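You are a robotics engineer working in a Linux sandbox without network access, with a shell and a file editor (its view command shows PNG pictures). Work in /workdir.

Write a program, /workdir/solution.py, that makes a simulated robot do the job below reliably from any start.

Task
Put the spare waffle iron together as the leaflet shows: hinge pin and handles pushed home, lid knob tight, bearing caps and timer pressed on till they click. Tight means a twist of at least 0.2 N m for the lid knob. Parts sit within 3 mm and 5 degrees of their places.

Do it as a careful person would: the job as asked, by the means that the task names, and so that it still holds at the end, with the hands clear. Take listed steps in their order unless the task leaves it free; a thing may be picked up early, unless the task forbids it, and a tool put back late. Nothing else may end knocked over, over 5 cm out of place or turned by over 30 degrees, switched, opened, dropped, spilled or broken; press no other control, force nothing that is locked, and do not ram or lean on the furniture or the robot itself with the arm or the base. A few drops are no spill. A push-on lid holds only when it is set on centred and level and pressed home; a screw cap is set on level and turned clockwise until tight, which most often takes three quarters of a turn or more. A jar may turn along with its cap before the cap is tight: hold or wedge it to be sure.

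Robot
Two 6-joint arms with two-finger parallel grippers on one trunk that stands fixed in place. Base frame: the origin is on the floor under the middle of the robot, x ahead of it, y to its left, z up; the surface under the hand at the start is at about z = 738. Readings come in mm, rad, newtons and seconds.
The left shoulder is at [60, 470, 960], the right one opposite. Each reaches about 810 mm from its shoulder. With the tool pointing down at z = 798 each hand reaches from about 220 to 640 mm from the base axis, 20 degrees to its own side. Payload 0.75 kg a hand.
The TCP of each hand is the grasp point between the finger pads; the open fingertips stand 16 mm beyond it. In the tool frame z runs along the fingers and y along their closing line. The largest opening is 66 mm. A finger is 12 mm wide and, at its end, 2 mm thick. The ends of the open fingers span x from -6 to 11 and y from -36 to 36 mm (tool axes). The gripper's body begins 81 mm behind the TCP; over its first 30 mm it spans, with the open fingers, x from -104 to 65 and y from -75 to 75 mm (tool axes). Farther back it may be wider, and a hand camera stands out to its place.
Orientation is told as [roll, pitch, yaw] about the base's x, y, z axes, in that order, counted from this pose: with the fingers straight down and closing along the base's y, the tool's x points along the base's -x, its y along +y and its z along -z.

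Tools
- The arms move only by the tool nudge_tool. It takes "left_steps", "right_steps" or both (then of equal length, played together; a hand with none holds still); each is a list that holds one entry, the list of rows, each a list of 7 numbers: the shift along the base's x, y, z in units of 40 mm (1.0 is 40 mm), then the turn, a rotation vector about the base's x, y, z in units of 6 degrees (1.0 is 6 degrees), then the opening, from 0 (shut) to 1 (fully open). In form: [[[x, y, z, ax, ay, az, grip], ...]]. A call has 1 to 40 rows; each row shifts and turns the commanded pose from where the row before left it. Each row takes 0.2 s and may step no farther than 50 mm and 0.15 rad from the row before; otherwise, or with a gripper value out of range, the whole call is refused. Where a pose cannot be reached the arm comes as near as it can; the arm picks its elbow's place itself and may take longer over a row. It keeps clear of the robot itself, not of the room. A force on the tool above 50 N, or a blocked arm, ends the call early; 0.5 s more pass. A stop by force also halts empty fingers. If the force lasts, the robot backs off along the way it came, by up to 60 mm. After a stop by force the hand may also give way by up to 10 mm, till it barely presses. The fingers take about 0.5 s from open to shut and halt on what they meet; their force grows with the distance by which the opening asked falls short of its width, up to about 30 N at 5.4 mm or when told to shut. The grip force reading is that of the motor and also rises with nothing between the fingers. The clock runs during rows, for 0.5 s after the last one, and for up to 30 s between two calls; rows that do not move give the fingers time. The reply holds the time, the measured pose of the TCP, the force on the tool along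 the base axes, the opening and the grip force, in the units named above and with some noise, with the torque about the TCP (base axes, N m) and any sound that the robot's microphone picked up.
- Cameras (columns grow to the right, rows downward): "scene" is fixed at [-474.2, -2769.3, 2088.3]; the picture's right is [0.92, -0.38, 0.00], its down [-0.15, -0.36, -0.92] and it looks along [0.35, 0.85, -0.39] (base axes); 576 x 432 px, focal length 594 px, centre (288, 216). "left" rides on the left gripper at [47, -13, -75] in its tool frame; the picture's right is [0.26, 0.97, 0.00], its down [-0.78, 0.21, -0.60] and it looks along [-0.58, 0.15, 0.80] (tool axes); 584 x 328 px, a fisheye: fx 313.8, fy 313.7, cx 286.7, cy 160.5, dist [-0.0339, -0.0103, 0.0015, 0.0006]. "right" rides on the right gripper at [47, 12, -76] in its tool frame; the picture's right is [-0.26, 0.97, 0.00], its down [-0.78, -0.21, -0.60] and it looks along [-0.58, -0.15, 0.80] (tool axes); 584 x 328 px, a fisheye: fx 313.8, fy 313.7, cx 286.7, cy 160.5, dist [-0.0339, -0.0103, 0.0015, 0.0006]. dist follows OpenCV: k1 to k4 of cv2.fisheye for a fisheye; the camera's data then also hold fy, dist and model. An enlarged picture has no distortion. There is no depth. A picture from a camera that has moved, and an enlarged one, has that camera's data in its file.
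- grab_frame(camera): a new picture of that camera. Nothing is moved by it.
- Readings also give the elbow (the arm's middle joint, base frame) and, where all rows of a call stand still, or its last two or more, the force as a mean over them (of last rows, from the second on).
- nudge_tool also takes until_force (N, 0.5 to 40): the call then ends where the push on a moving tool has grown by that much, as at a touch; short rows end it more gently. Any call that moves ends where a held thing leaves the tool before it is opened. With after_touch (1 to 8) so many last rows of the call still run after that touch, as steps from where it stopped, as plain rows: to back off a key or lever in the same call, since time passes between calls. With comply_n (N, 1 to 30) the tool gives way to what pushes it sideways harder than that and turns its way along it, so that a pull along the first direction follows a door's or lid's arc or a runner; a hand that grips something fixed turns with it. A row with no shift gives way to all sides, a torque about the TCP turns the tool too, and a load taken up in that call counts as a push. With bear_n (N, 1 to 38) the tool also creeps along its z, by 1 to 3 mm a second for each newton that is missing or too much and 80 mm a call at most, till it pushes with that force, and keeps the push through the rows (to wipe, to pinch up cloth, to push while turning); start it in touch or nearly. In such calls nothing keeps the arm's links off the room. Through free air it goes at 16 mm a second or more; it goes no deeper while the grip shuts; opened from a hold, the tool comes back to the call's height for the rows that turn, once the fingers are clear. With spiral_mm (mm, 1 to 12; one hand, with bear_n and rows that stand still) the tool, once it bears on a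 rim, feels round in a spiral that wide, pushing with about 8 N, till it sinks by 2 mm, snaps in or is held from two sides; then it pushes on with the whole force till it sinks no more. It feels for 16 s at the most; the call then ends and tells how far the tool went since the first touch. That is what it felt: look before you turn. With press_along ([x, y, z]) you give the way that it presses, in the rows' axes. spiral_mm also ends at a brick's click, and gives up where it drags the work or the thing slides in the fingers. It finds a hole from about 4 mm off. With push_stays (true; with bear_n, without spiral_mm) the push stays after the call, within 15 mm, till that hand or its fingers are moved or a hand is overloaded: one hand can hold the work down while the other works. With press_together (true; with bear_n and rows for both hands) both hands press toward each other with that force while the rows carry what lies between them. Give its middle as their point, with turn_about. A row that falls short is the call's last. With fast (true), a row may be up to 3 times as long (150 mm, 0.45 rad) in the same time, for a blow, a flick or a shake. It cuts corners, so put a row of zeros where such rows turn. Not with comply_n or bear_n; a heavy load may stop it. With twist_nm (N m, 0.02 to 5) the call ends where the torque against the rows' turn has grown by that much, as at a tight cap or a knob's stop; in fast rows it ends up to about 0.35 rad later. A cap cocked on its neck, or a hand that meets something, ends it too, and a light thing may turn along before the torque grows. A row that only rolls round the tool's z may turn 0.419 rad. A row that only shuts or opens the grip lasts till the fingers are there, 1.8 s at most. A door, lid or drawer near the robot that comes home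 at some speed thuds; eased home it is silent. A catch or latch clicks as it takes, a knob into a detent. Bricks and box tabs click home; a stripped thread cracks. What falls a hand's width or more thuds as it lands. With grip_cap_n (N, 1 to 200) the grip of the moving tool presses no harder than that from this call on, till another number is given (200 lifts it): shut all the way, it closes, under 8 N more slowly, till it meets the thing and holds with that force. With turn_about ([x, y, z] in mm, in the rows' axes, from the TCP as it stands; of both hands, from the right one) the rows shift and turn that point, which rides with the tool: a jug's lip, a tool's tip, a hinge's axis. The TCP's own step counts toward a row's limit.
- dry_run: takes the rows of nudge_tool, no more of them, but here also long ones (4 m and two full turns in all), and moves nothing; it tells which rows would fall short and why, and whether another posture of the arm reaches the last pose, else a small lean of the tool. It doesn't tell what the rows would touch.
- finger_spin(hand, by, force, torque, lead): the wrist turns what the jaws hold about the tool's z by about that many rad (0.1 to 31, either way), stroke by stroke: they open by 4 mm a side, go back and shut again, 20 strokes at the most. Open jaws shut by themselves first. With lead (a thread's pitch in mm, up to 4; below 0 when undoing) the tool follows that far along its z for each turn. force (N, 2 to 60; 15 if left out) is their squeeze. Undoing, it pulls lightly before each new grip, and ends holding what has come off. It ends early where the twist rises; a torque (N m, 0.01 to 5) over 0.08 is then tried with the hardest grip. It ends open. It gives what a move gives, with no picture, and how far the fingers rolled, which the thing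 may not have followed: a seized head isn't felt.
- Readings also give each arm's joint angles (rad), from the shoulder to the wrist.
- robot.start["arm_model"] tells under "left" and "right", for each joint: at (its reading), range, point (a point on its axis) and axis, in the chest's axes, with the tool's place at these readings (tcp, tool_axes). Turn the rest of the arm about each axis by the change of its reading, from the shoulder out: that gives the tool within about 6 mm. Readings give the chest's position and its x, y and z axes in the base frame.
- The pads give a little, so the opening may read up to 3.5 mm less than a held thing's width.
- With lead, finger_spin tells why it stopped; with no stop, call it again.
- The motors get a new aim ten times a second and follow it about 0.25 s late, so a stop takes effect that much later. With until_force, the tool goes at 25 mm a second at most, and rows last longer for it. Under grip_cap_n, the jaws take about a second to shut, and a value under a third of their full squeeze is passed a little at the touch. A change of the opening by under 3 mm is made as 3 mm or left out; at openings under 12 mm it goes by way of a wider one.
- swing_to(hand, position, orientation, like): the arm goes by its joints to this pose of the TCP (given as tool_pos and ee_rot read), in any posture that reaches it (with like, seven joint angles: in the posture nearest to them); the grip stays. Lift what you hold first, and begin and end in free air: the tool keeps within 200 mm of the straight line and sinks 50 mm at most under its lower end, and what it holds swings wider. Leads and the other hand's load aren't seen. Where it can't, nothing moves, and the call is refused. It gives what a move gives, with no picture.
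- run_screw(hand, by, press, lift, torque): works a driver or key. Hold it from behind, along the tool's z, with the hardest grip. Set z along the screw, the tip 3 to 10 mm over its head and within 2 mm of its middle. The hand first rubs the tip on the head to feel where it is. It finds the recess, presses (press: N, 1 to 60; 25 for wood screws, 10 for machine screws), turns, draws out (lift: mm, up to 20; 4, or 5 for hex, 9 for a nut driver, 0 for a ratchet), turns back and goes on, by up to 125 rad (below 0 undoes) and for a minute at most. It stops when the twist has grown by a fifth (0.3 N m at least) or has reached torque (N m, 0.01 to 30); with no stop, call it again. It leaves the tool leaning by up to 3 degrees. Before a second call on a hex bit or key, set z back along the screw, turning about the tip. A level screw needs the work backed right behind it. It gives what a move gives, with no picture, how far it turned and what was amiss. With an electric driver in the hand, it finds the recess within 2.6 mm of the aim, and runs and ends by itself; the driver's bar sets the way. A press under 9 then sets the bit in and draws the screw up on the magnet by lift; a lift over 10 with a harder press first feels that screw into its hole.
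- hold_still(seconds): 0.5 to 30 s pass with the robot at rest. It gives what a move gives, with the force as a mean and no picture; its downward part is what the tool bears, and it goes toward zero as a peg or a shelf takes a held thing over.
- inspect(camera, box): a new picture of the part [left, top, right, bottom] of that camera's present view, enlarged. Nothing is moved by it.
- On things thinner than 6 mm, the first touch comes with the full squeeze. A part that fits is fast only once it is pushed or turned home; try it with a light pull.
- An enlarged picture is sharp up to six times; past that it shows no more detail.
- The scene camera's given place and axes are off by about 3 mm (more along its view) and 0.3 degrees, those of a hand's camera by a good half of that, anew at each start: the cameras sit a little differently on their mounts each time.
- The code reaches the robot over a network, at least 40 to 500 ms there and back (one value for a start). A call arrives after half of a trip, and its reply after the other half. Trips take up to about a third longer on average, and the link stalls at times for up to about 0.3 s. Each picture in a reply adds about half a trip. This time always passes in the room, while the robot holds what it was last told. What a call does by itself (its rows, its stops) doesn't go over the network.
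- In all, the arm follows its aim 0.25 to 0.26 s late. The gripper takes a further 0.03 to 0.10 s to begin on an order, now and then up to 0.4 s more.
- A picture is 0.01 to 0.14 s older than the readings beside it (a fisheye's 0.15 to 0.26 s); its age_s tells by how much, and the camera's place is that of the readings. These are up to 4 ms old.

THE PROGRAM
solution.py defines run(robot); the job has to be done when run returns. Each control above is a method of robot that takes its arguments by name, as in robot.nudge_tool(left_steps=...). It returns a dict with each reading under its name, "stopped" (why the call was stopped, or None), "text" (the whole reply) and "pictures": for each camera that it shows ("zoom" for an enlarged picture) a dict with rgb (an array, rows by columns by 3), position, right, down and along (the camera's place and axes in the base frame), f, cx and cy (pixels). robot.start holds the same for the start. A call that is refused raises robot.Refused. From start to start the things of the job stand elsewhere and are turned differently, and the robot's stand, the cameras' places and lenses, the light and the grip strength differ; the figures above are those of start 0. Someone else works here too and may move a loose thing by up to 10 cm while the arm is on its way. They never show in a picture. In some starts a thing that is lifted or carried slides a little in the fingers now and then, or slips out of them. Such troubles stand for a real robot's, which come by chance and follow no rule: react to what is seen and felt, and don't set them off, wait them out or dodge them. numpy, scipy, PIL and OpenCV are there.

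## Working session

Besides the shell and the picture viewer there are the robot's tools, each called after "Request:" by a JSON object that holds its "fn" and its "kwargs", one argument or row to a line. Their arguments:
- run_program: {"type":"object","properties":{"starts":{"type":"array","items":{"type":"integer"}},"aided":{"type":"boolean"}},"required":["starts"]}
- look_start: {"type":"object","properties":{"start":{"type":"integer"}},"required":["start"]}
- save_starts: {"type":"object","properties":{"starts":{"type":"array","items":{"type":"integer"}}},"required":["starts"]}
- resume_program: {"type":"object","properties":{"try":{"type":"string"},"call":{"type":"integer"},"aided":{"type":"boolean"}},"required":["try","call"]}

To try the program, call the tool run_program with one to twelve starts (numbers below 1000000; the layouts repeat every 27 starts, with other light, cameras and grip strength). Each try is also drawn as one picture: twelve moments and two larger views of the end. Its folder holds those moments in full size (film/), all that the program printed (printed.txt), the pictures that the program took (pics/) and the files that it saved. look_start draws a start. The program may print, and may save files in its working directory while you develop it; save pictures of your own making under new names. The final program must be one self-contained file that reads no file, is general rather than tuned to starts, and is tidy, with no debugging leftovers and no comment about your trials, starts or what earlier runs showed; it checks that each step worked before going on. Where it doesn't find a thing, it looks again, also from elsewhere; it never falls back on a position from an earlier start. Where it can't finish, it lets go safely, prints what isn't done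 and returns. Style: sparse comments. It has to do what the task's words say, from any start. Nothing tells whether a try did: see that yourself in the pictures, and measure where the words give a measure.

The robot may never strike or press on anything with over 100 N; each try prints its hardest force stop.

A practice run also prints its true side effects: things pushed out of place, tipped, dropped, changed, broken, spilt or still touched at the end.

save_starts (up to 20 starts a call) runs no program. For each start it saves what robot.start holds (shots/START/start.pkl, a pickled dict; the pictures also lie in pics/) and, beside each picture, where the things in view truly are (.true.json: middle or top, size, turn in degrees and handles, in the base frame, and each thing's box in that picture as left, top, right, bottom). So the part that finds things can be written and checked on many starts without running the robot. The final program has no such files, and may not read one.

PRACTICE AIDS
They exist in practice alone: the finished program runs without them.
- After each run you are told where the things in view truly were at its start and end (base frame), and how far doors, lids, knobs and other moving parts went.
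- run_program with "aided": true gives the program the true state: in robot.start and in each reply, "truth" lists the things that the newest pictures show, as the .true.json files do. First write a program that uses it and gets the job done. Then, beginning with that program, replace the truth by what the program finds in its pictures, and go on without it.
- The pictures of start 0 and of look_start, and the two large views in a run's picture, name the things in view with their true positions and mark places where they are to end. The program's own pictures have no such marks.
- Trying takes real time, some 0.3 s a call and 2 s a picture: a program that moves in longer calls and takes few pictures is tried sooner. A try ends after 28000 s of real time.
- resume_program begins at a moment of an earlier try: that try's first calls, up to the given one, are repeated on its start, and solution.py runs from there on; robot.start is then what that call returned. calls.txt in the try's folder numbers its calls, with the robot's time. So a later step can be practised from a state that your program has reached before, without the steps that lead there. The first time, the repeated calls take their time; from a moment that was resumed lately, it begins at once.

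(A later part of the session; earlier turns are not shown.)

View /workdir/tmp/a.png

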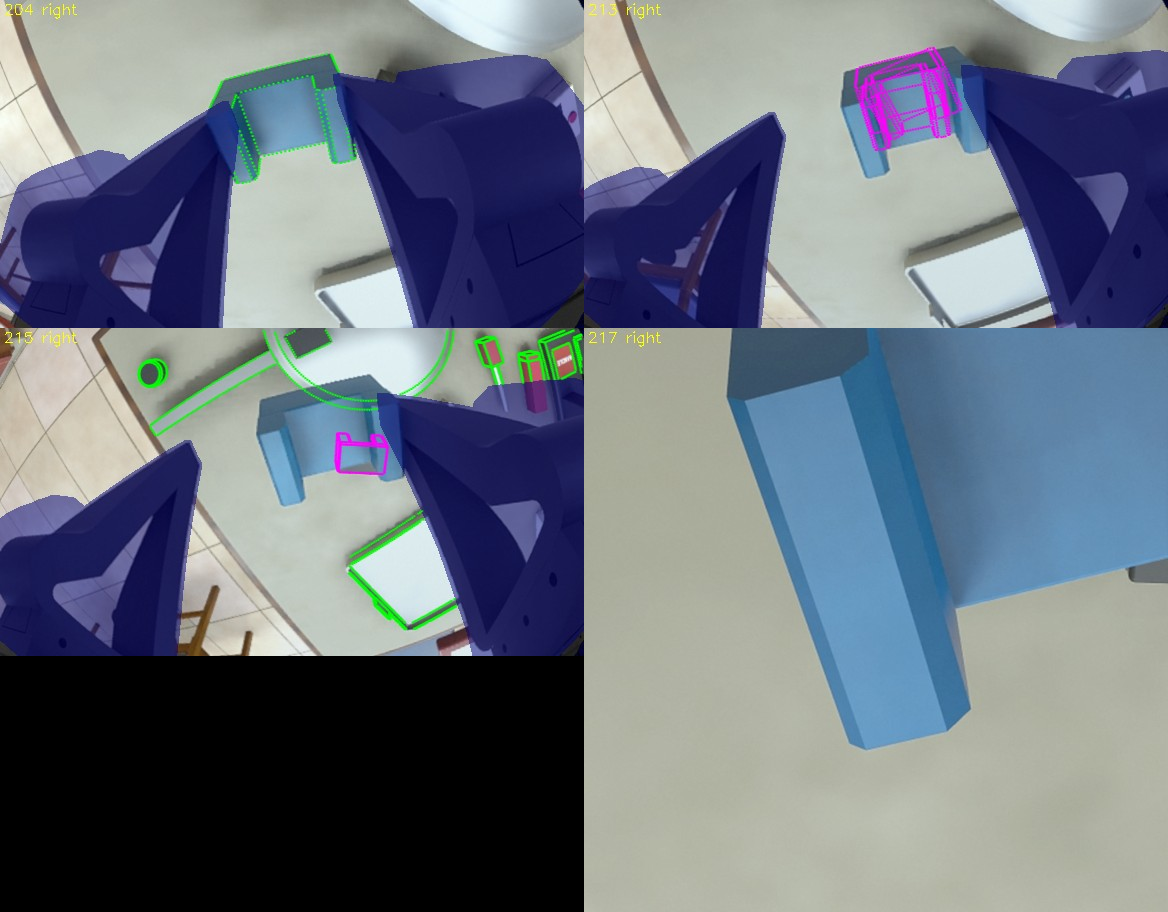

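```bash
cd /workdir && cat > solution.py <<'E'
import numpy as np
def run(robot):
    def go(rows):
        r = robot.nudge_tool(right_steps=[[[x/40,y/40,z/40,0,0,0,g] for x,y,z,g in rows]])
        p = robot.grab_frame(camera='right')
        t = min((t for t in p['truth'] if t['name']=='bearing block'), key=lambda t: np.linalg.norm(np.array(t['centre'])-r['right_tool_pos']))
        print(r['right_tool_pos'], r['right_gripper_width'], r['stopped'], t['centre'], t['foot_top_z'])
    go([(0,0,-6,1)]*10+[(0,0,0,1)]*2)
    go([(0,0,-2,1)]*3+[(0,0,0,1)]*2)
    go([(0,0,0,0)]*5)
    go([(0,0,0,0.7)]*5)
    go([(0,0,0,0.9)]*5)
    go([(0,0,5,0.9)]*6)
E
```

```text
(no output)
```

Request:
{"fn": "resume_program", "kwargs": {
  "try": "037_start12",
  "call": 212,
  "aided": true
}}

```text
start 12: the program ran to its end; ended at 468 s after 12 calls; force stops 0; side effects: iron bearing0 is still touched; picture: runs/041_start12/film.png
truly, at the start (base frame, mm): waffle iron frame middle [589.0, -144.0, 799.0], turned -88.0 degrees; drip pan middle [749.0, -562.0, 763.0], turned -166.0 degrees; bearing block middle [378.0, -48.0, 767.0], turned 10.0 degrees; bearing block middle [435.0, -47.0, 767.0], turned 151.0 degrees; iron housing middle [359.0, 249.0, 771.0], turned -89.0 degrees; eared waffle grid middle [603.0, 139.0, 759.0], turned -89.0 degrees; bossed waffle grid middle [649.0, 350.0, 776.0], turned 77.0 degrees; iron lid middle [402.0, -597.0, 770.0], turned -89.0 degrees; hinge pin middle [386.0, -212.0, 757.0], turned -64.0 degrees; iron handle middle [655.0, -377.0, 757.0], turned 126.0 degrees; iron handle middle [537.0, -350.0, 757.0], turned 175.0 degrees; bearing cap middle [313.0, -5.0, 765.0], turned -103.0 degrees; bearing cap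 middle [375.0, -141.0, 765.0], turned -90.0 degrees; lid knob middle [296.0, -170.0, 757.0], turned 34.0 degrees; clip-on timer middle [438.0, -332.0, 757.0], turned -130.0 degrees
truly, at the end (base frame, mm): waffle iron frame middle [589.0, -144.0, 799.0], turned -88.0 degrees; drip pan middle [749.0, -562.0, 763.0], turned -166.0 degrees; bearing block middle [491.0, -651.0, 781.0], turned 2.0 degrees; bearing block middle [435.0, -47.0, 767.0], turned 151.0 degrees; iron housing middle [346.0, 250.0, 771.0], turned -111.0 degrees; eared waffle grid middle [603.0, 139.0, 759.0], turned -89.0 degrees; bossed waffle grid middle [649.0, 350.0, 776.0], turned 77.0 degrees; iron lid middle [402.0, -597.0, 770.0], turned -89.0 degrees; hinge pin middle [513.0, -407.0, 757.0], turned -89.0 degrees; iron handle middle [655.0, -377.0, 757.0], turned 126.0 degrees; iron handle middle [537.0, -350.0, 757.0], turned 175.0 degrees; bearing cap middle [313.0, -5.0, 765.0], turned -103.0 degrees; bearing cap middle [531.0, -595.0, 765.0], turned 153.0 degrees; lid knob middle [349.0, -755.0, 757.0], turned -65.0 degrees; clip-on timer middle [546.0, -485.0, 757.0], turned -147.0 degrees
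[501.1, -664.3, 788.5] 65.9 None [498.0, -650.0, 775.0] [754.0, 797.0]
[500.6, -664.2, 782.4] 65.9 None [498.0, -650.0, 769.0] [748.0, 790.0]
[499.9, -664.7, 781.6] 37.1 None [497.0, -664.0, 768.0] [747.0, 790.0]
[499.7, -664.0, 780.5] 46.1 None [497.0, -660.0, 767.0] [746.0, 789.0]
[499.5, -664.2, 780.5] 59.1 None [496.0, -653.0, 767.0] [746.0, 789.0]
[494.2, -661.4, 794.8] 59.1 None [491.0, -651.0, 781.0] [761.0, 802.0]
```

```bash
cd /workdir && cat > solution.py <<'E'
import numpy as np, cv2
def run(robot):
    ims = []
    def go(rows):
        r = robot.nudge_tool(right_steps=[[[x/40,y/40,z/40,0,0,0,g] for x,y,z,g in rows]])
        p = robot.grab_frame(camera='right'); ims.append(p['pictures']['right']['rgb'][20:220,220:470,::-1])
        t = min((t for t in p['truth'] if t['name']=='bearing block'), key=lambda t: np.linalg.norm(np.array(t['centre'])-r['right_tool_pos']))
        print(r['right_tool_pos'], r['right_gripper_width'], r['right_contact_force'][2], t['centre'], t['foot_top_z'])
    z = robot.inspect(camera='right', box=[340,40,440,140])['pictures']['zoom']['rgb']; cv2.imwrite('z.png', z[...,::-1])
    go([(0,0,-6,1)]*11+[(0,0,0,1)]*2)
    for k in range(6): go([(0,0,-2,1)]*2+[(0,0,0,1)]*2)
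    go([(0,0,5,1)]*10)
    cv2.imwrite('a.png', np.vstack([np.hstack(ims[:4]), np.hstack(ims[4:])]))
E
```

```text
(no output)
```

Request:
{"fn": "resume_program", "kwargs": {
  "try": "037_start12",
  "call": 212,
  "aided": true
}}

```text
start 12: the program ran to its end; ended at 472 s after 17 calls; force stops 0; side effects: none; picture: runs/042_start12/film.png
truly, at the start (base frame, mm): waffle iron frame middle [589.0, -144.0, 799.0], turned -88.0 degrees; drip pan middle [749.0, -562.0, 763.0], turned -166.0 degrees; bearing block middle [378.0, -48.0, 767.0], turned 10.0 degrees; bearing block middle [435.0, -47.0, 767.0], turned 151.0 degrees; iron housing middle [359.0, 249.0, 771.0], turned -89.0 degrees; eared waffle grid middle [603.0, 139.0, 759.0], turned -89.0 degrees; bossed waffle grid middle [649.0, 350.0, 776.0], turned 77.0 degrees; iron lid middle [402.0, -597.0, 770.0], turned -89.0 degrees; hinge pin middle [386.0, -212.0, 757.0], turned -64.0 degrees; iron handle middle [655.0, -377.0, 757.0], turned 126.0 degrees; iron handle middle [537.0, -350.0, 757.0], turned 175.0 degrees; bearing cap middle [313.0, -5.0, 765.0], turned -103.0 degrees; bearing cap middle [375.0, -141.0, 765.0], turned -90.0 degrees; lid knob middle [296.0, -170.0, 757.0], turned 34.0 degrees; clip-on timer middle [438.0, -332.0, 757.0], turned -130.0 degrees
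truly, at the end (base frame, mm): waffle iron frame middle [589.0, -144.0, 799.0], turned -88.0 degrees; drip pan middle [749.0, -562.0, 763.0], turned -166.0 degrees; bearing block middle [498.0, -651.0, 767.0], turned 2.0 degrees; bearing block middle [435.0, -47.0, 767.0], turned 151.0 degrees; iron housing middle [346.0, 250.0, 771.0], turned -111.0 degrees; eared waffle grid middle [603.0, 139.0, 759.0], turned -89.0 degrees; bossed waffle grid middle [649.0, 350.0, 776.0], turned 77.0 degrees; iron lid middle [402.0, -597.0, 770.0], turned -89.0 degrees; hinge pin middle [513.0, -407.0, 757.0], turned -89.0 degrees; iron handle middle [655.0, -377.0, 757.0], turned 126.0 degrees; iron handle middle [537.0, -350.0, 757.0], turned 175.0 degrees; bearing cap middle [313.0, -5.0, 765.0], turned -103.0 degrees; bearing cap middle [531.0, -595.0, 765.0], turned 153.0 degrees; lid knob middle [349.0, -755.0, 757.0], turned -65.0 degrees; clip-on timer middle [546.0, -485.0, 757.0], turned -147.0 degrees
[500.9, -664.4, 782.5] 65.9 4.2 [498.0, -650.0, 769.0] [748.0, 791.0]
[500.2, -663.4, 778.5] 65.9 3.8 [498.0, -651.0, 767.0] [747.0, 787.0]
[500.4, -663.6, 774.3] 65.9 4.4 [498.0, -651.0, 767.0] [747.0, 787.0]
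[500.6, -663.7, 770.0] 65.9 3.8 [498.0, -651.0, 767.0] [747.0, 787.0]
[500.8, -663.9, 766.6] 65.9 4.2 [498.0, -651.0, 767.0] [747.0, 787.0]
[500.0, -663.9, 763.4] 65.9 3.6 [498.0, -651.0, 767.0] [747.0, 787.0]
[500.2, -664.3, 762.7] 65.9 10.4 [498.0, -651.0, 767.0] [747.0, 787.0]
[493.8, -661.0, 791.4] 65.9 -6.7 [498.0, -651.0, 767.0] [747.0, 787.0]
```

```bash
cd /workdir && cat tmp/kin_all.txt | cut -c1-220 | head -80; wc -l src/*.py
```

```text
   218 src/a_core.py
   182 src/b_shape.py
   113 src/c_edge.py
   167 src/d_parts.py
    52 src/dev_kin.py
   177 src/dev_log.py
    82 src/dev_min.py
   170 src/e_belief.py
   207 src/f_arm.py
   138 src/g_find.py
   352 src/h_world.py
   299 src/i_survey.py
   330 src/j_hands.py
   251 src/k_table.py
   261 src/l_fit.py
   263 src/l_pair.py
   316 src/m_job.py
  3578 total
```

```bash
cd /workdir && ps aux | grep -i python | head; cat kin2.sh; ls -la tmp/kin_*; cut -c1-200 tmp/kin_a.txt | head -60; cut -c1-200 tmp/kin_b.txt | head -60
```

```text
agent     6449  0.0  0.0   4320  2796 ?        S    12:56   0:00 grep -i python
#!/bin/bash
# kin2.sh "list A" "list B"
cd /workdir
OMP_NUM_THREADS=1 OPENBLAS_NUM_THREADS=1 TAG=a python kin.py "$1" a > tmp/kin_a.txt 2>&1 &
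OMP_NUM_THREADS=1 OPENBLAS_NUM_THREADS=1 TAG=b python kin.py "$2" a > tmp/kin_b.txt 2>&1; wait
cat tmp/kin_a.txt tmp/kin_b.txt
python - <<'PY'
import re
for tag in 'ab':
    for b in open(f'/workdir/runs/tmp/{tag}/out.txt').read().split('START ')[1:]:
        if 'TROUBLE' in b: print(b.split()[0], ' '.join(re.findall(r', in (\w+)',b)), '|', b[:b.index('TROUBLE')].strip().split('\n')[-1][:80])
PY
-rw-r--r-- 1 agent agent 1055 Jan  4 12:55 tmp/kin_a.txt
-rw-r--r-- 1 agent agent    0 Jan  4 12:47 tmp/kin_all.txt
-rw-r--r-- 1 agent agent 1286 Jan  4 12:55 tmp/kin_b.txt
 mv hou mv hou   both housi [343. 275.] -108 0.8 (-116, 20, 32, 10.3) (232, 10, 9, 10.7)   both eared [322. 182.] -29 2.6 (-28, 40, 17, 11.1) (0, 20, 5, 10.3)0 15 ok calls 746 pics 221 cpu 82 [ 388.22
 mv hou   both housi [405. 284.] -122 1.0 (-116, 20, 32, 10.3) (232, 20, 12, 11.0)   both eared [353. 184.] -36 2.7 (-64, 30, 17, 10.6) (0, 30, 6, 10.2)2 15 ok calls 710 pics 213 cpu 63 [ 369.38 -130.
 mv hou   both housi [428. 276.] -121 1.2 (-116, 30, 31, 10.7) (232, 20, 14, 11.0)   both eared [428. 146.] -50 2.8 (-64, 40, 18, 10.7) (0, 20, 7, 10.6)4 15 ok calls 716 pics 219 cpu 133 [ 424.02 -130
 mv hou   both housi [413. 274.] -123 1.1 (-116, 20, 32, 10.8) (232, 20, 14, 10.9)   both eared [409. 145.] -52 2.7 (-64, 40, 18, 10.4) (0, 20, 7, 10.5)   drag handle 40.0
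6 15 ok calls 713 pics 212 cpu 58 [ 395.08 -131.9 ]
 mv lid mv hou   both housi [445. 268.] -133 1.3 (-116, 20, 32, 10.4) (232, 20, 14, 11.3)   both eared [384. 143.] -55 2.9 (-64, 40, 18, 10.1) (0, 30, 5, 10.1)8 15 ok calls 720 pics 217 cpu 178 [ 366.
 mv hou   both housi [383. 281.] -116 1.0 (-116, 20, 32, 10.7) (232, 20, 14, 10.7)   both eared [385. 141.] -45 2.5 (-64, 40, 15, 10.5) (0, 20, 7, 10.1)   drag handle 55.0
1 15 ok calls 725 pics 219 cpu 71 [ 405.12 -136.11]
 mv hou   both housi [404. 275.] -121 1.0 (-116, 20, 32, 10.7) (232, 20, 14, 10.8)   both eared [404. 145.] -50 2.6 (-64, 40, 18, 10.4) (0, 20, 7, 10.4)3 15 ok calls 685 pics 213 cpu 65 [ 399.87 -130.
 mv hou   both housi [470. 277.] -123 1.7 (-116, 40, 31, 10.8) (232, 30, 13, 10.9)   both eared [455. 147.] -52 3.0 (-64, 40, 18, 11.0) (0, 30, 7, 10.5)5 15 ok calls 736 pics 221 cpu 148 [ 441.3  -132
 mv lid mv hou mv hou   both housi [388. 288.] -119 1.0 (-116, 20, 32, 10.3) (232, 20, 9, 10.9)   both eared [361. 197.] -33 2.7 (-64, 30, 17, 10.6) (0, 30, 6, 10.4)7 15 ok calls 742 pics 222 cpu 67 [
 mv lid mv hou mv hou   both housi [416. 272.] -126 1.0 (-116, 20, 32, 10.3) (232, 20, 12, 10.9)   both eared [368. 186.] -40 2.8 (-64, 30, 17, 10.6) (0, 30, 6, 10.4)9 15 ok calls 740 pics 222 cpu 57 
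 mv lid mv hou mv hou   both housi [403. 276.] -121 1.0 (-116, 20, 32, 10.3) (232, 20, 9, 10.8)   both eared [385. 208.] -42 2.8 (-64, 40, 11, 10.1) (0, 30, 6, 10.9)11 15 ok calls 772 pics 230 cpu 76 
```

```bash
cd /workdir && cat src/a_core.py src/f_arm.py
```

```text
import cv2
import numpy as np
from scipy.spatial import ConvexHull, cKDTree
from scipy.spatial.transform import Rotation

DEG = np.pi / 180
EX, EY, EZ = np.eye(3)
SIDE = {"left": 1.0, "right": -1.0}
DOWN = np.diag([-1.0, 1.0, -1.0])
UPPER, UPPER_LEAN, FORE, HAND = 305.94, 0.1974, 300.0, 199.8
Q_LOW = np.array([-3.054, -1.815, 0.035, -3.054, -1.832, -3.054])
Q_HIGH = np.array([3.054, 1.221, 3.106, 3.054, 2.199, 3.054])


def vec(*a):
    return np.array(a, float)


def unit(v):
    v = np.asarray(v, float)
    return v / max(np.linalg.norm(v), 1e-12)


def wrap(a, period=2 * np.pi):
    return (a + period / 2) % period - period / 2


def rot(v):
    return cv2.Rodrigues(np.asarray(v, float).reshape(3, 1))[0]


def rotvec(R):
    return Rotation.from_matrix(R).as_rotvec()


def rx(a):
    c, s = np.cos(a), np.sin(a)
    return np.array([[1, 0, 0], [0, c, -s], [0, s, c]])


def ry(a):
    c, s = np.cos(a), np.sin(a)
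    return np.array([[c, 0, s], [0, 1, 0], [-s, 0, c]])


def rz(a):
    c, s = np.cos(a), np.sin(a)
    return np.array([[c, -s, 0], [s, c, 0], [0, 0, 1]])


def pose(p=(0, 0, 0), R=None):
    T = np.eye(4)
    T[:3, 3] = p
    if R is not None:
        T[:3, :3] = R
    return T


def flat(x, y, z, yaw=0.0):
    return pose((x, y, z), rz(yaw))


def inv(T):
    return pose(-T[:3, :3].T @ T[:3, 3], T[:3, :3].T)


def apply(T, P):
    return np.asarray(P, float) @ T[:3, :3].T + T[:3, 3]


def shifted(T, d):
    return pose(T[:3, 3] + d, T[:3, :3])


def yaw_of(T):
    return np.arctan2(T[1, 0] - T[0, 1], T[0, 0] + T[1, 1])


def gap(A, B):
    return np.linalg.norm(A[:3, 3] - B[:3, 3]), np.linalg.norm(rotvec(A[:3, :3] @ B[:3, :3].T))


def blend(A, B, t):
    turn = rotvec(B[:3, :3] @ A[:3, :3].T)
    return pose(A[:3, 3] + t * (B[:3, 3] - A[:3, 3]), rot(t * turn) @ A[:3, :3])


def skew(w):
    return np.array([[0, -w[2], w[1]], [w[2], 0, -w[0]], [-w[1], w[0], 0]])


def screw(x):
    """The pose that a twist (shift, turn) leads to."""
    K = skew(x[3:])
    return pose((np.eye(3) + K / 2 + K @ K / 6) @ x[:3], rot(x[3:]))


def unscrew(T):
    w = rotvec(T[:3, :3])
    K = skew(w)
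    return np.r_[np.linalg.solve(np.eye(3) + K / 2 + K @ K / 6, T[:3, 3]), w]


def adjoint(T):
    R = T[:3, :3]
    return np.block([[R, skew(T[:3, 3]) @ R], [np.zeros((3, 3)), R]])


def spread(x, y, z, roll, pitch, yaw):
    """A covariance from deviations in mm and degrees."""
    return np.diag(vec(x, y, z, roll * DEG, pitch * DEG, yaw * DEG) ** 2)


def shoulder(hand):
    return vec(60, 470 * SIDE[hand], 960)


def outreach(hand, T):
    return np.linalg.norm((T[:3, 3] - shoulder(hand))[:2])


def arm_points(hand, q):
    """Elbow, wrist and tool pose for six joint angles."""
    s = SIDE[hand]
    base = rz(-s * q[0])
    elbow = shoulder(hand) + base @ ry(q[1] + UPPER_LEAN)[:, 2] * UPPER
    R = base @ ry(q[1] + q[2])
    wrist = elbow + R[:, 2] * FORE
    R = R @ rz(-s * q[3]) @ ry(q[4]) @ rz(-s * q[5])
    return elbow, wrist, pose(wrist + R[:, 2] * HAND, R)


def forward(hand, q):
    return arm_points(hand, q)[2]


def arm_axes(hand, q):
    """Each joint's axis and a point on it, and the tool pose."""
    s = SIDE[hand]
    elbow, wrist, T = arm_points(hand, q)
    across = rz(-s * q[0])[:, 1]
    fore = (wrist - elbow) / FORE
    axes = np.array([-s * EZ, across, across, -s * fore, rot(-s * q[3] * fore) @ across, -s * T[:3, 2]])
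    return axes, np.array([shoulder(hand), shoulder(hand), elbow, wrist, wrist, wrist]), T


def torques(hand, q, force, at=(0, 0, 0)):
    """Joint torques (N m) from a force on a point of the tool."""
    axes, points, T = arm_axes(hand, q)
    return np.cross(axes, apply(T, at) - points) @ force / 1000


def weight_torques(hand, q):
    axes, points, T = arm_axes(hand, q)
    centres = np.array([(points[1] + points[2]) / 2, (points[2] + points[3]) / 2, apply(T, (0, 0, -120))])
    lever = np.cross(axes[:, None], centres[None] - points[:, None])[..., 2]
    return -(lever * (np.arange(6)[:, None] <= [1, 2, 5])) @ vec(8, 8, 9) / 1000


def joints_for(hand, T, margin=0.0):
    """Joint angles with the elbow up and the wrist bent down, or None."""
    s = SIDE[hand]
    w = T[:3, 3] - HAND * T[:3, 2] - shoulder(hand)
    d = np.linalg.norm(w)
    if not 120 < d < UPPER + FORE - 0.5:
        return None
    yaw = np.arctan2(w[1], w[0])
    aim = np.arctan2(np.hypot(w[0], w[1]), w[2])
    upper = aim - np.arccos((UPPER ** 2 + d * d - FORE ** 2) / (2 * UPPER * d))
    fore = aim + np.arccos((FORE ** 2 + d * d - UPPER ** 2) / (2 * FORE * d))
    M = (rz(yaw) @ ry(fore)).T @ T[:3, :3]
    q = vec(-s * yaw, upper - UPPER_LEAN, fore - upper + UPPER_LEAN, -s * np.arctan2(M[1, 2], M[0, 2]),
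            np.arccos(np.clip(M[2, 2], -1, 1)), -s * np.arctan2(M[2, 1], -M[2, 0]))
    if np.any(q < Q_LOW + margin) or np.any(q > Q_HIGH - margin):
        return None
    return q


class Camera:
    def __init__(self, pic):
        self.rgb = pic.get("rgb")
        R = np.array([pic["right"], pic["down"], pic["along"]], float).T
        u, _, v = np.linalg.svd(R)
        self.T = pose(pic["position"], u @ v)
        self.f = vec(pic["f"], pic.get("fy", pic["f"]))
        self.c = vec(pic["cx"], pic["cy"])
        self.dist = np.array(pic["dist"], float) if pic.get("model") == "fisheye" else None

    def _bend(self, th):
        t = th * th
        k = self.dist
        return th * (1 + t * (k[0] + t * (k[1] + t * (k[2] + t * k[3]))))

    def pixels(self, P):
        """Pixels of points given in the camera's own axes."""
        if self.dist is None:
            return P[..., :2] / np.maximum(P[..., 2:], 1e-3) * self.f + self.c
        r = np.maximum(np.hypot(P[..., 0], P[..., 1]), 1e-9)
        scale = self._bend(np.minimum(np.arctan2(r, P[..., 2]), 1.5)) / r
        return P[..., :2] * scale[..., None] * self.f + self.c

    def project(self, P):
        return self.pixels(apply(inv(self.T), P))

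    def rays(self, uv):
        m = (np.asarray(uv, float) - self.c) / self.f
        if self.dist is not None:
            r = np.maximum(np.linalg.norm(m, axis=-1), 1e-9)
            th = r.copy()
            for _ in range(6):
                th = th + (r - self._bend(th))
            m = m * (np.tan(np.minimum(th, 1.5)) / r)[..., None]
        d = np.concatenate([m, np.ones(m.shape[:-1] + (1,))], -1) @ self.T[:3, :3].T
        return d / np.linalg.norm(d, axis=-1, keepdims=True)

    def on_level(self, uv, z):
        d = self.rays(uv)
        return self.T[:3, 3] + d * ((z - self.T[2, 3]) / d[..., 2])[..., None]


# ---------------------------------------------------------------- the arms

DRAG, DRAG_BY_LOAD = vec(0.1, 0.27, 0.1, 0.14, 0.15, 0.14) * DEG, vec(0, 0.06, 0.06, 0, 0, 0) * DEG
GIVE = vec(0.88, 0.23, 0.23, 0.85, 0.9, 3.0) * DEG
SAG = vec(0, 0.65, 0.6, 0, 0, 0)
Q_MID = vec(0.5, 0.3, 1.5, 0, 1.2, 0)
DRIFT = spread(0.45, 0.45, 0.45, 0.08, 0.08, 0.08)
FINGER = np.array([(-1.6, 0, 16), (8.5, 0, 16), (8.5, 1.3, 16), (-1.6, 1.3, 16), (18, 5, -34), (18, 25, -34),
                   (-29, 7, -60), (-29, 25, -60), (18, 7, -60), (18, 25, -60)])
KNUCKLE = np.array([(21 + 11 * np.cos(a), y, 11 * np.sin(a) - 46) for a in np.arange(12) * np.pi / 6 for y in (5, 26)]
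                   + [(x, y, -66) for x in (-28, 24) for y in (6, 30)])


def corners(x, y, z):
    return np.array([(a, b, c) for a in x for b in y for c in z], float)


def crust(points, step):
    """Points all over the convex hull of some corners."""
    found = []
    for a, b, c in points[ConvexHull(points).simplices]:
        n = int(1.5 * np.linalg.norm([b - a, c - a, c - b], axis=1).max() / step) + 1
        i, j = np.nonzero(np.add.outer(np.arange(n + 1), np.arange(n + 1)) <= n)
        found.append(a + np.outer(i / n, b - a) + np.outer(j / n, c - a))
    return thinned(np.vstack(found), step)


JAW = [FINGER, KNUCKLE, corners((-26, 22), (5, 40), (-95, -64))]
PALM = [corners((-30, 25), pm(63), (-102, -74)), corners(pm(28), pm(32), (-220, -100)),
        corners((-112, -58), pm(22), (-137, -92)), corners((-60, -28), pm(20), (-137, -105)),
        corners((25, 66), pm(26), (-102, -64))]
JAW_POINTS = np.vstack([crust(FINGER, 3.0)[crust(FINGER, 3.0)[:, 2] > -15]] + [crust(P, 9.0) for P in JAW])
PALM_POINTS = np.vstack([crust(P, 18.0) for P in PALM])
JAW_SOLIDS, PALM_SOLIDS = [hull(P) for P in JAW], [hull(P) for P in PALM]


def hand_points(width):
    jaw = JAW_POINTS + EY * width / 2
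    return np.vstack([jaw, jaw * (1, -1, 1), PALM_POINTS])


def hand_shape(width):
    s = Shape(1)
    for body in PALM_SOLIDS:
        s.solid(body)
    for body in JAW_SOLIDS:
        for k in BOTH:
            s.solid(Convex(body.n * (1, k, 1), body.d + body.n[:, 1] * width / 2))
    return s


def finger_edges(width):
    s = Shape(1.5)
    for k in BOTH:
        back, front, outer, heel, brow = [(x, k * (y + width / 2), z) for x, y, z in (
            (-1.62, -0.13, 16), (8.45, -0.13, 16), (8.45, 1.14, 16), (-23.5, 5.94, -45), (15.65, 18.96, -22))]
        s.line(front, back, (0, -k, 0), EZ, weight=3)
        s.line(back, heel, (0, -k, 0), (-1, 0, 0.15))
        s.line(outer, brow, (0, k, 0.4), (1, 0, 0.25))
    return s.done()


def read_pose(reply, hand):
    roll, pitch, yaw = reply[hand + "_ee_rot"]
    return pose(reply[hand + "_tool_pos"], rz(yaw) @ ry(pitch) @ rx(roll) @ DOWN)


class Arm:
    """One arm: where its tool truly is, and the rows that bring it somewhere in spite of play and sag."""

    def __init__(self, hand, start, belief):
        self.hand, self.belief = hand, belief
        self.errors = np.zeros(36)
        deviation = np.r_[vec(1.5, 0.6, 0.6, 3.5, 2.5, 4) * DEG, np.full(6, 0.25 * DEG),
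                          vec(0, 0.03, 0.08, 0.3, 0.3, 0) * DEG, 5, 5, 5, np.full(3, 0.35 * DEG),
                          0.8, 0.8, 0.8, np.full(3, 0.1 * DEG), np.sqrt(np.diag(DRIFT))]
        belief.add(self, np.diag(deviation ** 2))
        self.held = self.hold = self.touching = self.eased = self.watched = self.q = None
        self.borne, self.borne_at, self.slipped = 0.0, np.zeros(3), False
        self.grip, self.bias, self.side, self.pushing = 1.0, np.zeros(6), np.zeros(6), np.zeros(3)
        self.note(start)
        self.lose_track()
        self.given_mount = inv(read_pose(start, hand)) @ Camera(start["pictures"][hand]).T
        self.lens = Camera(start["pictures"][hand])
        self.eye = Body(belief, self, self.given_mount, spread(1.8, 1.8, 1.8, 0.17, 0.17, 0.17))
        self.fingers = Body(belief, self, np.eye(4), np.zeros((6, 6)))

    def note(self, reply):
        q = np.delete(np.array(reply[self.hand + "_joint angles"], float), 2)
        finer = joints_for(self.hand, read_pose(reply, self.hand))
        if finer is not None and np.abs(finer - q).max() < 0.004:
            q = finer
        if self.q is not None:
            far, turned = gap(forward(self.hand, q), forward(self.hand, self.q))
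            kept = np.exp(-far / 200 - turned / 1.5)
            self.errors[30:] *= kept
            self.belief.fade(slice(self.at.stop - 6, self.at.stop), kept, (1 - kept ** 2) * DRIFT)
        self.q = self.last = q
        self.width = reply[self.hand + "_gripper_width"]
        self.force = np.array(reply.get(self.hand + "_mean force", reply[self.hand + "_contact_force"]))

    def has_hold(self):
        return not self.slipped and self.width > max(self.hold.width - 6, 0.4 * self.hold.width)

    def load(self, q):
        return weight_torques(self.hand, q) + torques(self.hand, q, -EZ * self.borne, self.borne_at)

    def _offsets(self, q):
        e = self.errors
        return e[:6] + e[6:12] * (q - Q_MID) + e[12:18] * self.load(q)

    def _ends(self):
        S = pose(shoulder(self.hand))
        return S @ screw(self.errors[18:24]) @ inv(S), screw(self.errors[24:30] + self.errors[30:])

    def pose(self, q=None):
        q = self.q if q is None else q
        base, tool = self._ends()
        return base @ forward(self.hand, q + self._offsets(q)) @ tool

    def joints(self, T, margin=0.05):
        """The readings at which the tool truly is at T, or None."""
        base, tool = self._ends()
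        q = joints_for(self.hand, inv(base) @ T @ inv(tool))
        if q is None:
            return None
        q = q - self._offsets(q - self.errors[:6])
        inside = np.all(q > Q_LOW + margin) and np.all(q < Q_HIGH - margin)
        return q if inside and q[2] > 0.3 + margin and q[4] > 0.15 + margin else None

    def slopes(self):
        axes, points, T = arm_axes(self.hand, self.q + self._offsets(self.q))
        J = np.vstack([(np.cross(axes, T[:3, 3] - points) @ T[:3, :3]).T, (axes @ T[:3, :3]).T])
        G = np.zeros((6, len(self.belief.P)))
        G[:, self.at] = np.hstack([J, J * (self.q - Q_MID), J * self.load(self.q),
                                   adjoint(inv(T) @ pose(shoulder(self.hand))), np.eye(6), np.eye(6)])
        return G

    def shift(self, dx):
        self.errors = self.errors + dx

    def sag(self, q):
        return GIVE * (self.load(q) - (1 - SAG) * weight_torques(self.hand, q))

    def drag(self, q):
        """How far friction lets each joint trail its aim."""
        return DRAG + DRAG_BY_LOAD * np.abs(self.load(q))

    def softness(self, way):
        """How far the tool gives along a direction, in mm for each newton."""
        return 1000 * GIVE @ torques(self.hand, self.q, way) ** 2

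    def rows(self, path, push=None):
        """Rows for a list of joint readings; push is a force that the tool is to exert at the end."""
        rows, self.eased = [], None
        for k, q in enumerate(path):
            drag = self.drag(q)
            self.side = np.clip(self.side + (q - self.last) / (0.04 * DEG + 0.1 * drag), -1, 1)
            self.aim = q - self.sag(q) - self.bias + self.side * drag
            if push is not None:
                self.aim = self.aim + GIVE * torques(self.hand, q, push[k])
            rows += self.rows_to(forward(self.hand, self.aim))
            self.last = q
        return rows

    def rows_to(self, T):
        shift = T[:3, 3] - self.command[:3, 3]
        turn = rotvec(T[:3, :3] @ self.command[:3, :3].T)
        n = int(max(np.linalg.norm(shift) / 48, np.linalg.norm(turn) / 0.145)) + 1
        self.command = T
        return [[*map(float, shift / 40 / n), *map(float, turn / (6 * DEG) / n), self.grip]] * n

    def still(self, count):
        return [[0.0] * 6 + [self.grip]] * count

    def learn(self):
        """After a move through free air: correct the sag by where the joints came to rest."""
        off, drag = self.q - self.aim - self.sag(self.q) - self.bias, self.drag(self.q)
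        sliding = np.abs(self.side) > 0.9
        beyond = off - np.clip(off, -drag, drag)
        self.bias += np.where(sliding, 0.5 * (off + self.side * drag + beyond), beyond)
        self.side = np.clip(-(self.q - self.aim - self.sag(self.q) - self.bias) / drag, -1, 1)

    def lose_track(self):
        """After a stop or a seeking move the robot's own aim lies about where the arm is."""
        self.side[:] = 0
        self.aim = self.q - self.sag(self.q) - self.bias
        self.command, self.in_step = forward(self.hand, self.aim), False

    def limbs(self, q=None):
        elbow, wrist, _ = arm_points(self.hand, self.q if q is None else q)
        return np.vstack([np.linspace(shoulder(self.hand), elbow, 6)[2:], np.linspace(elbow, wrist, 9)[1:]])

    def mask(self, view):
        covered = np.zeros(view.free.shape, np.uint8)
        back = inv(self.eye.local)
        for k in BOTH:
            for piece in (FINGER, KNUCKLE):
                P = apply(back, (piece + EY * self.width / 2) * (1, k, 1))
                P = P[P[:, 2] > 1]
                rim = P[ConvexHull(P[:, :2] / P[:, 2:]).vertices]
                rim = np.concatenate([np.linspace(rim[i - 1], rim[i], 8) for i in range(len(rim))])
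                cv2.fillPoly(covered, [np.clip(view.cam.pixels(rim), -9000, 9000).round().astype(np.int32)], 1)
        grow = 2 * int(1.5 + view.cam.f[0] / 300) + 1
        view.free = (cv2.dilate(covered, np.ones((grow, grow))) == 0) & (view.rgb.max(2) > 0)
```

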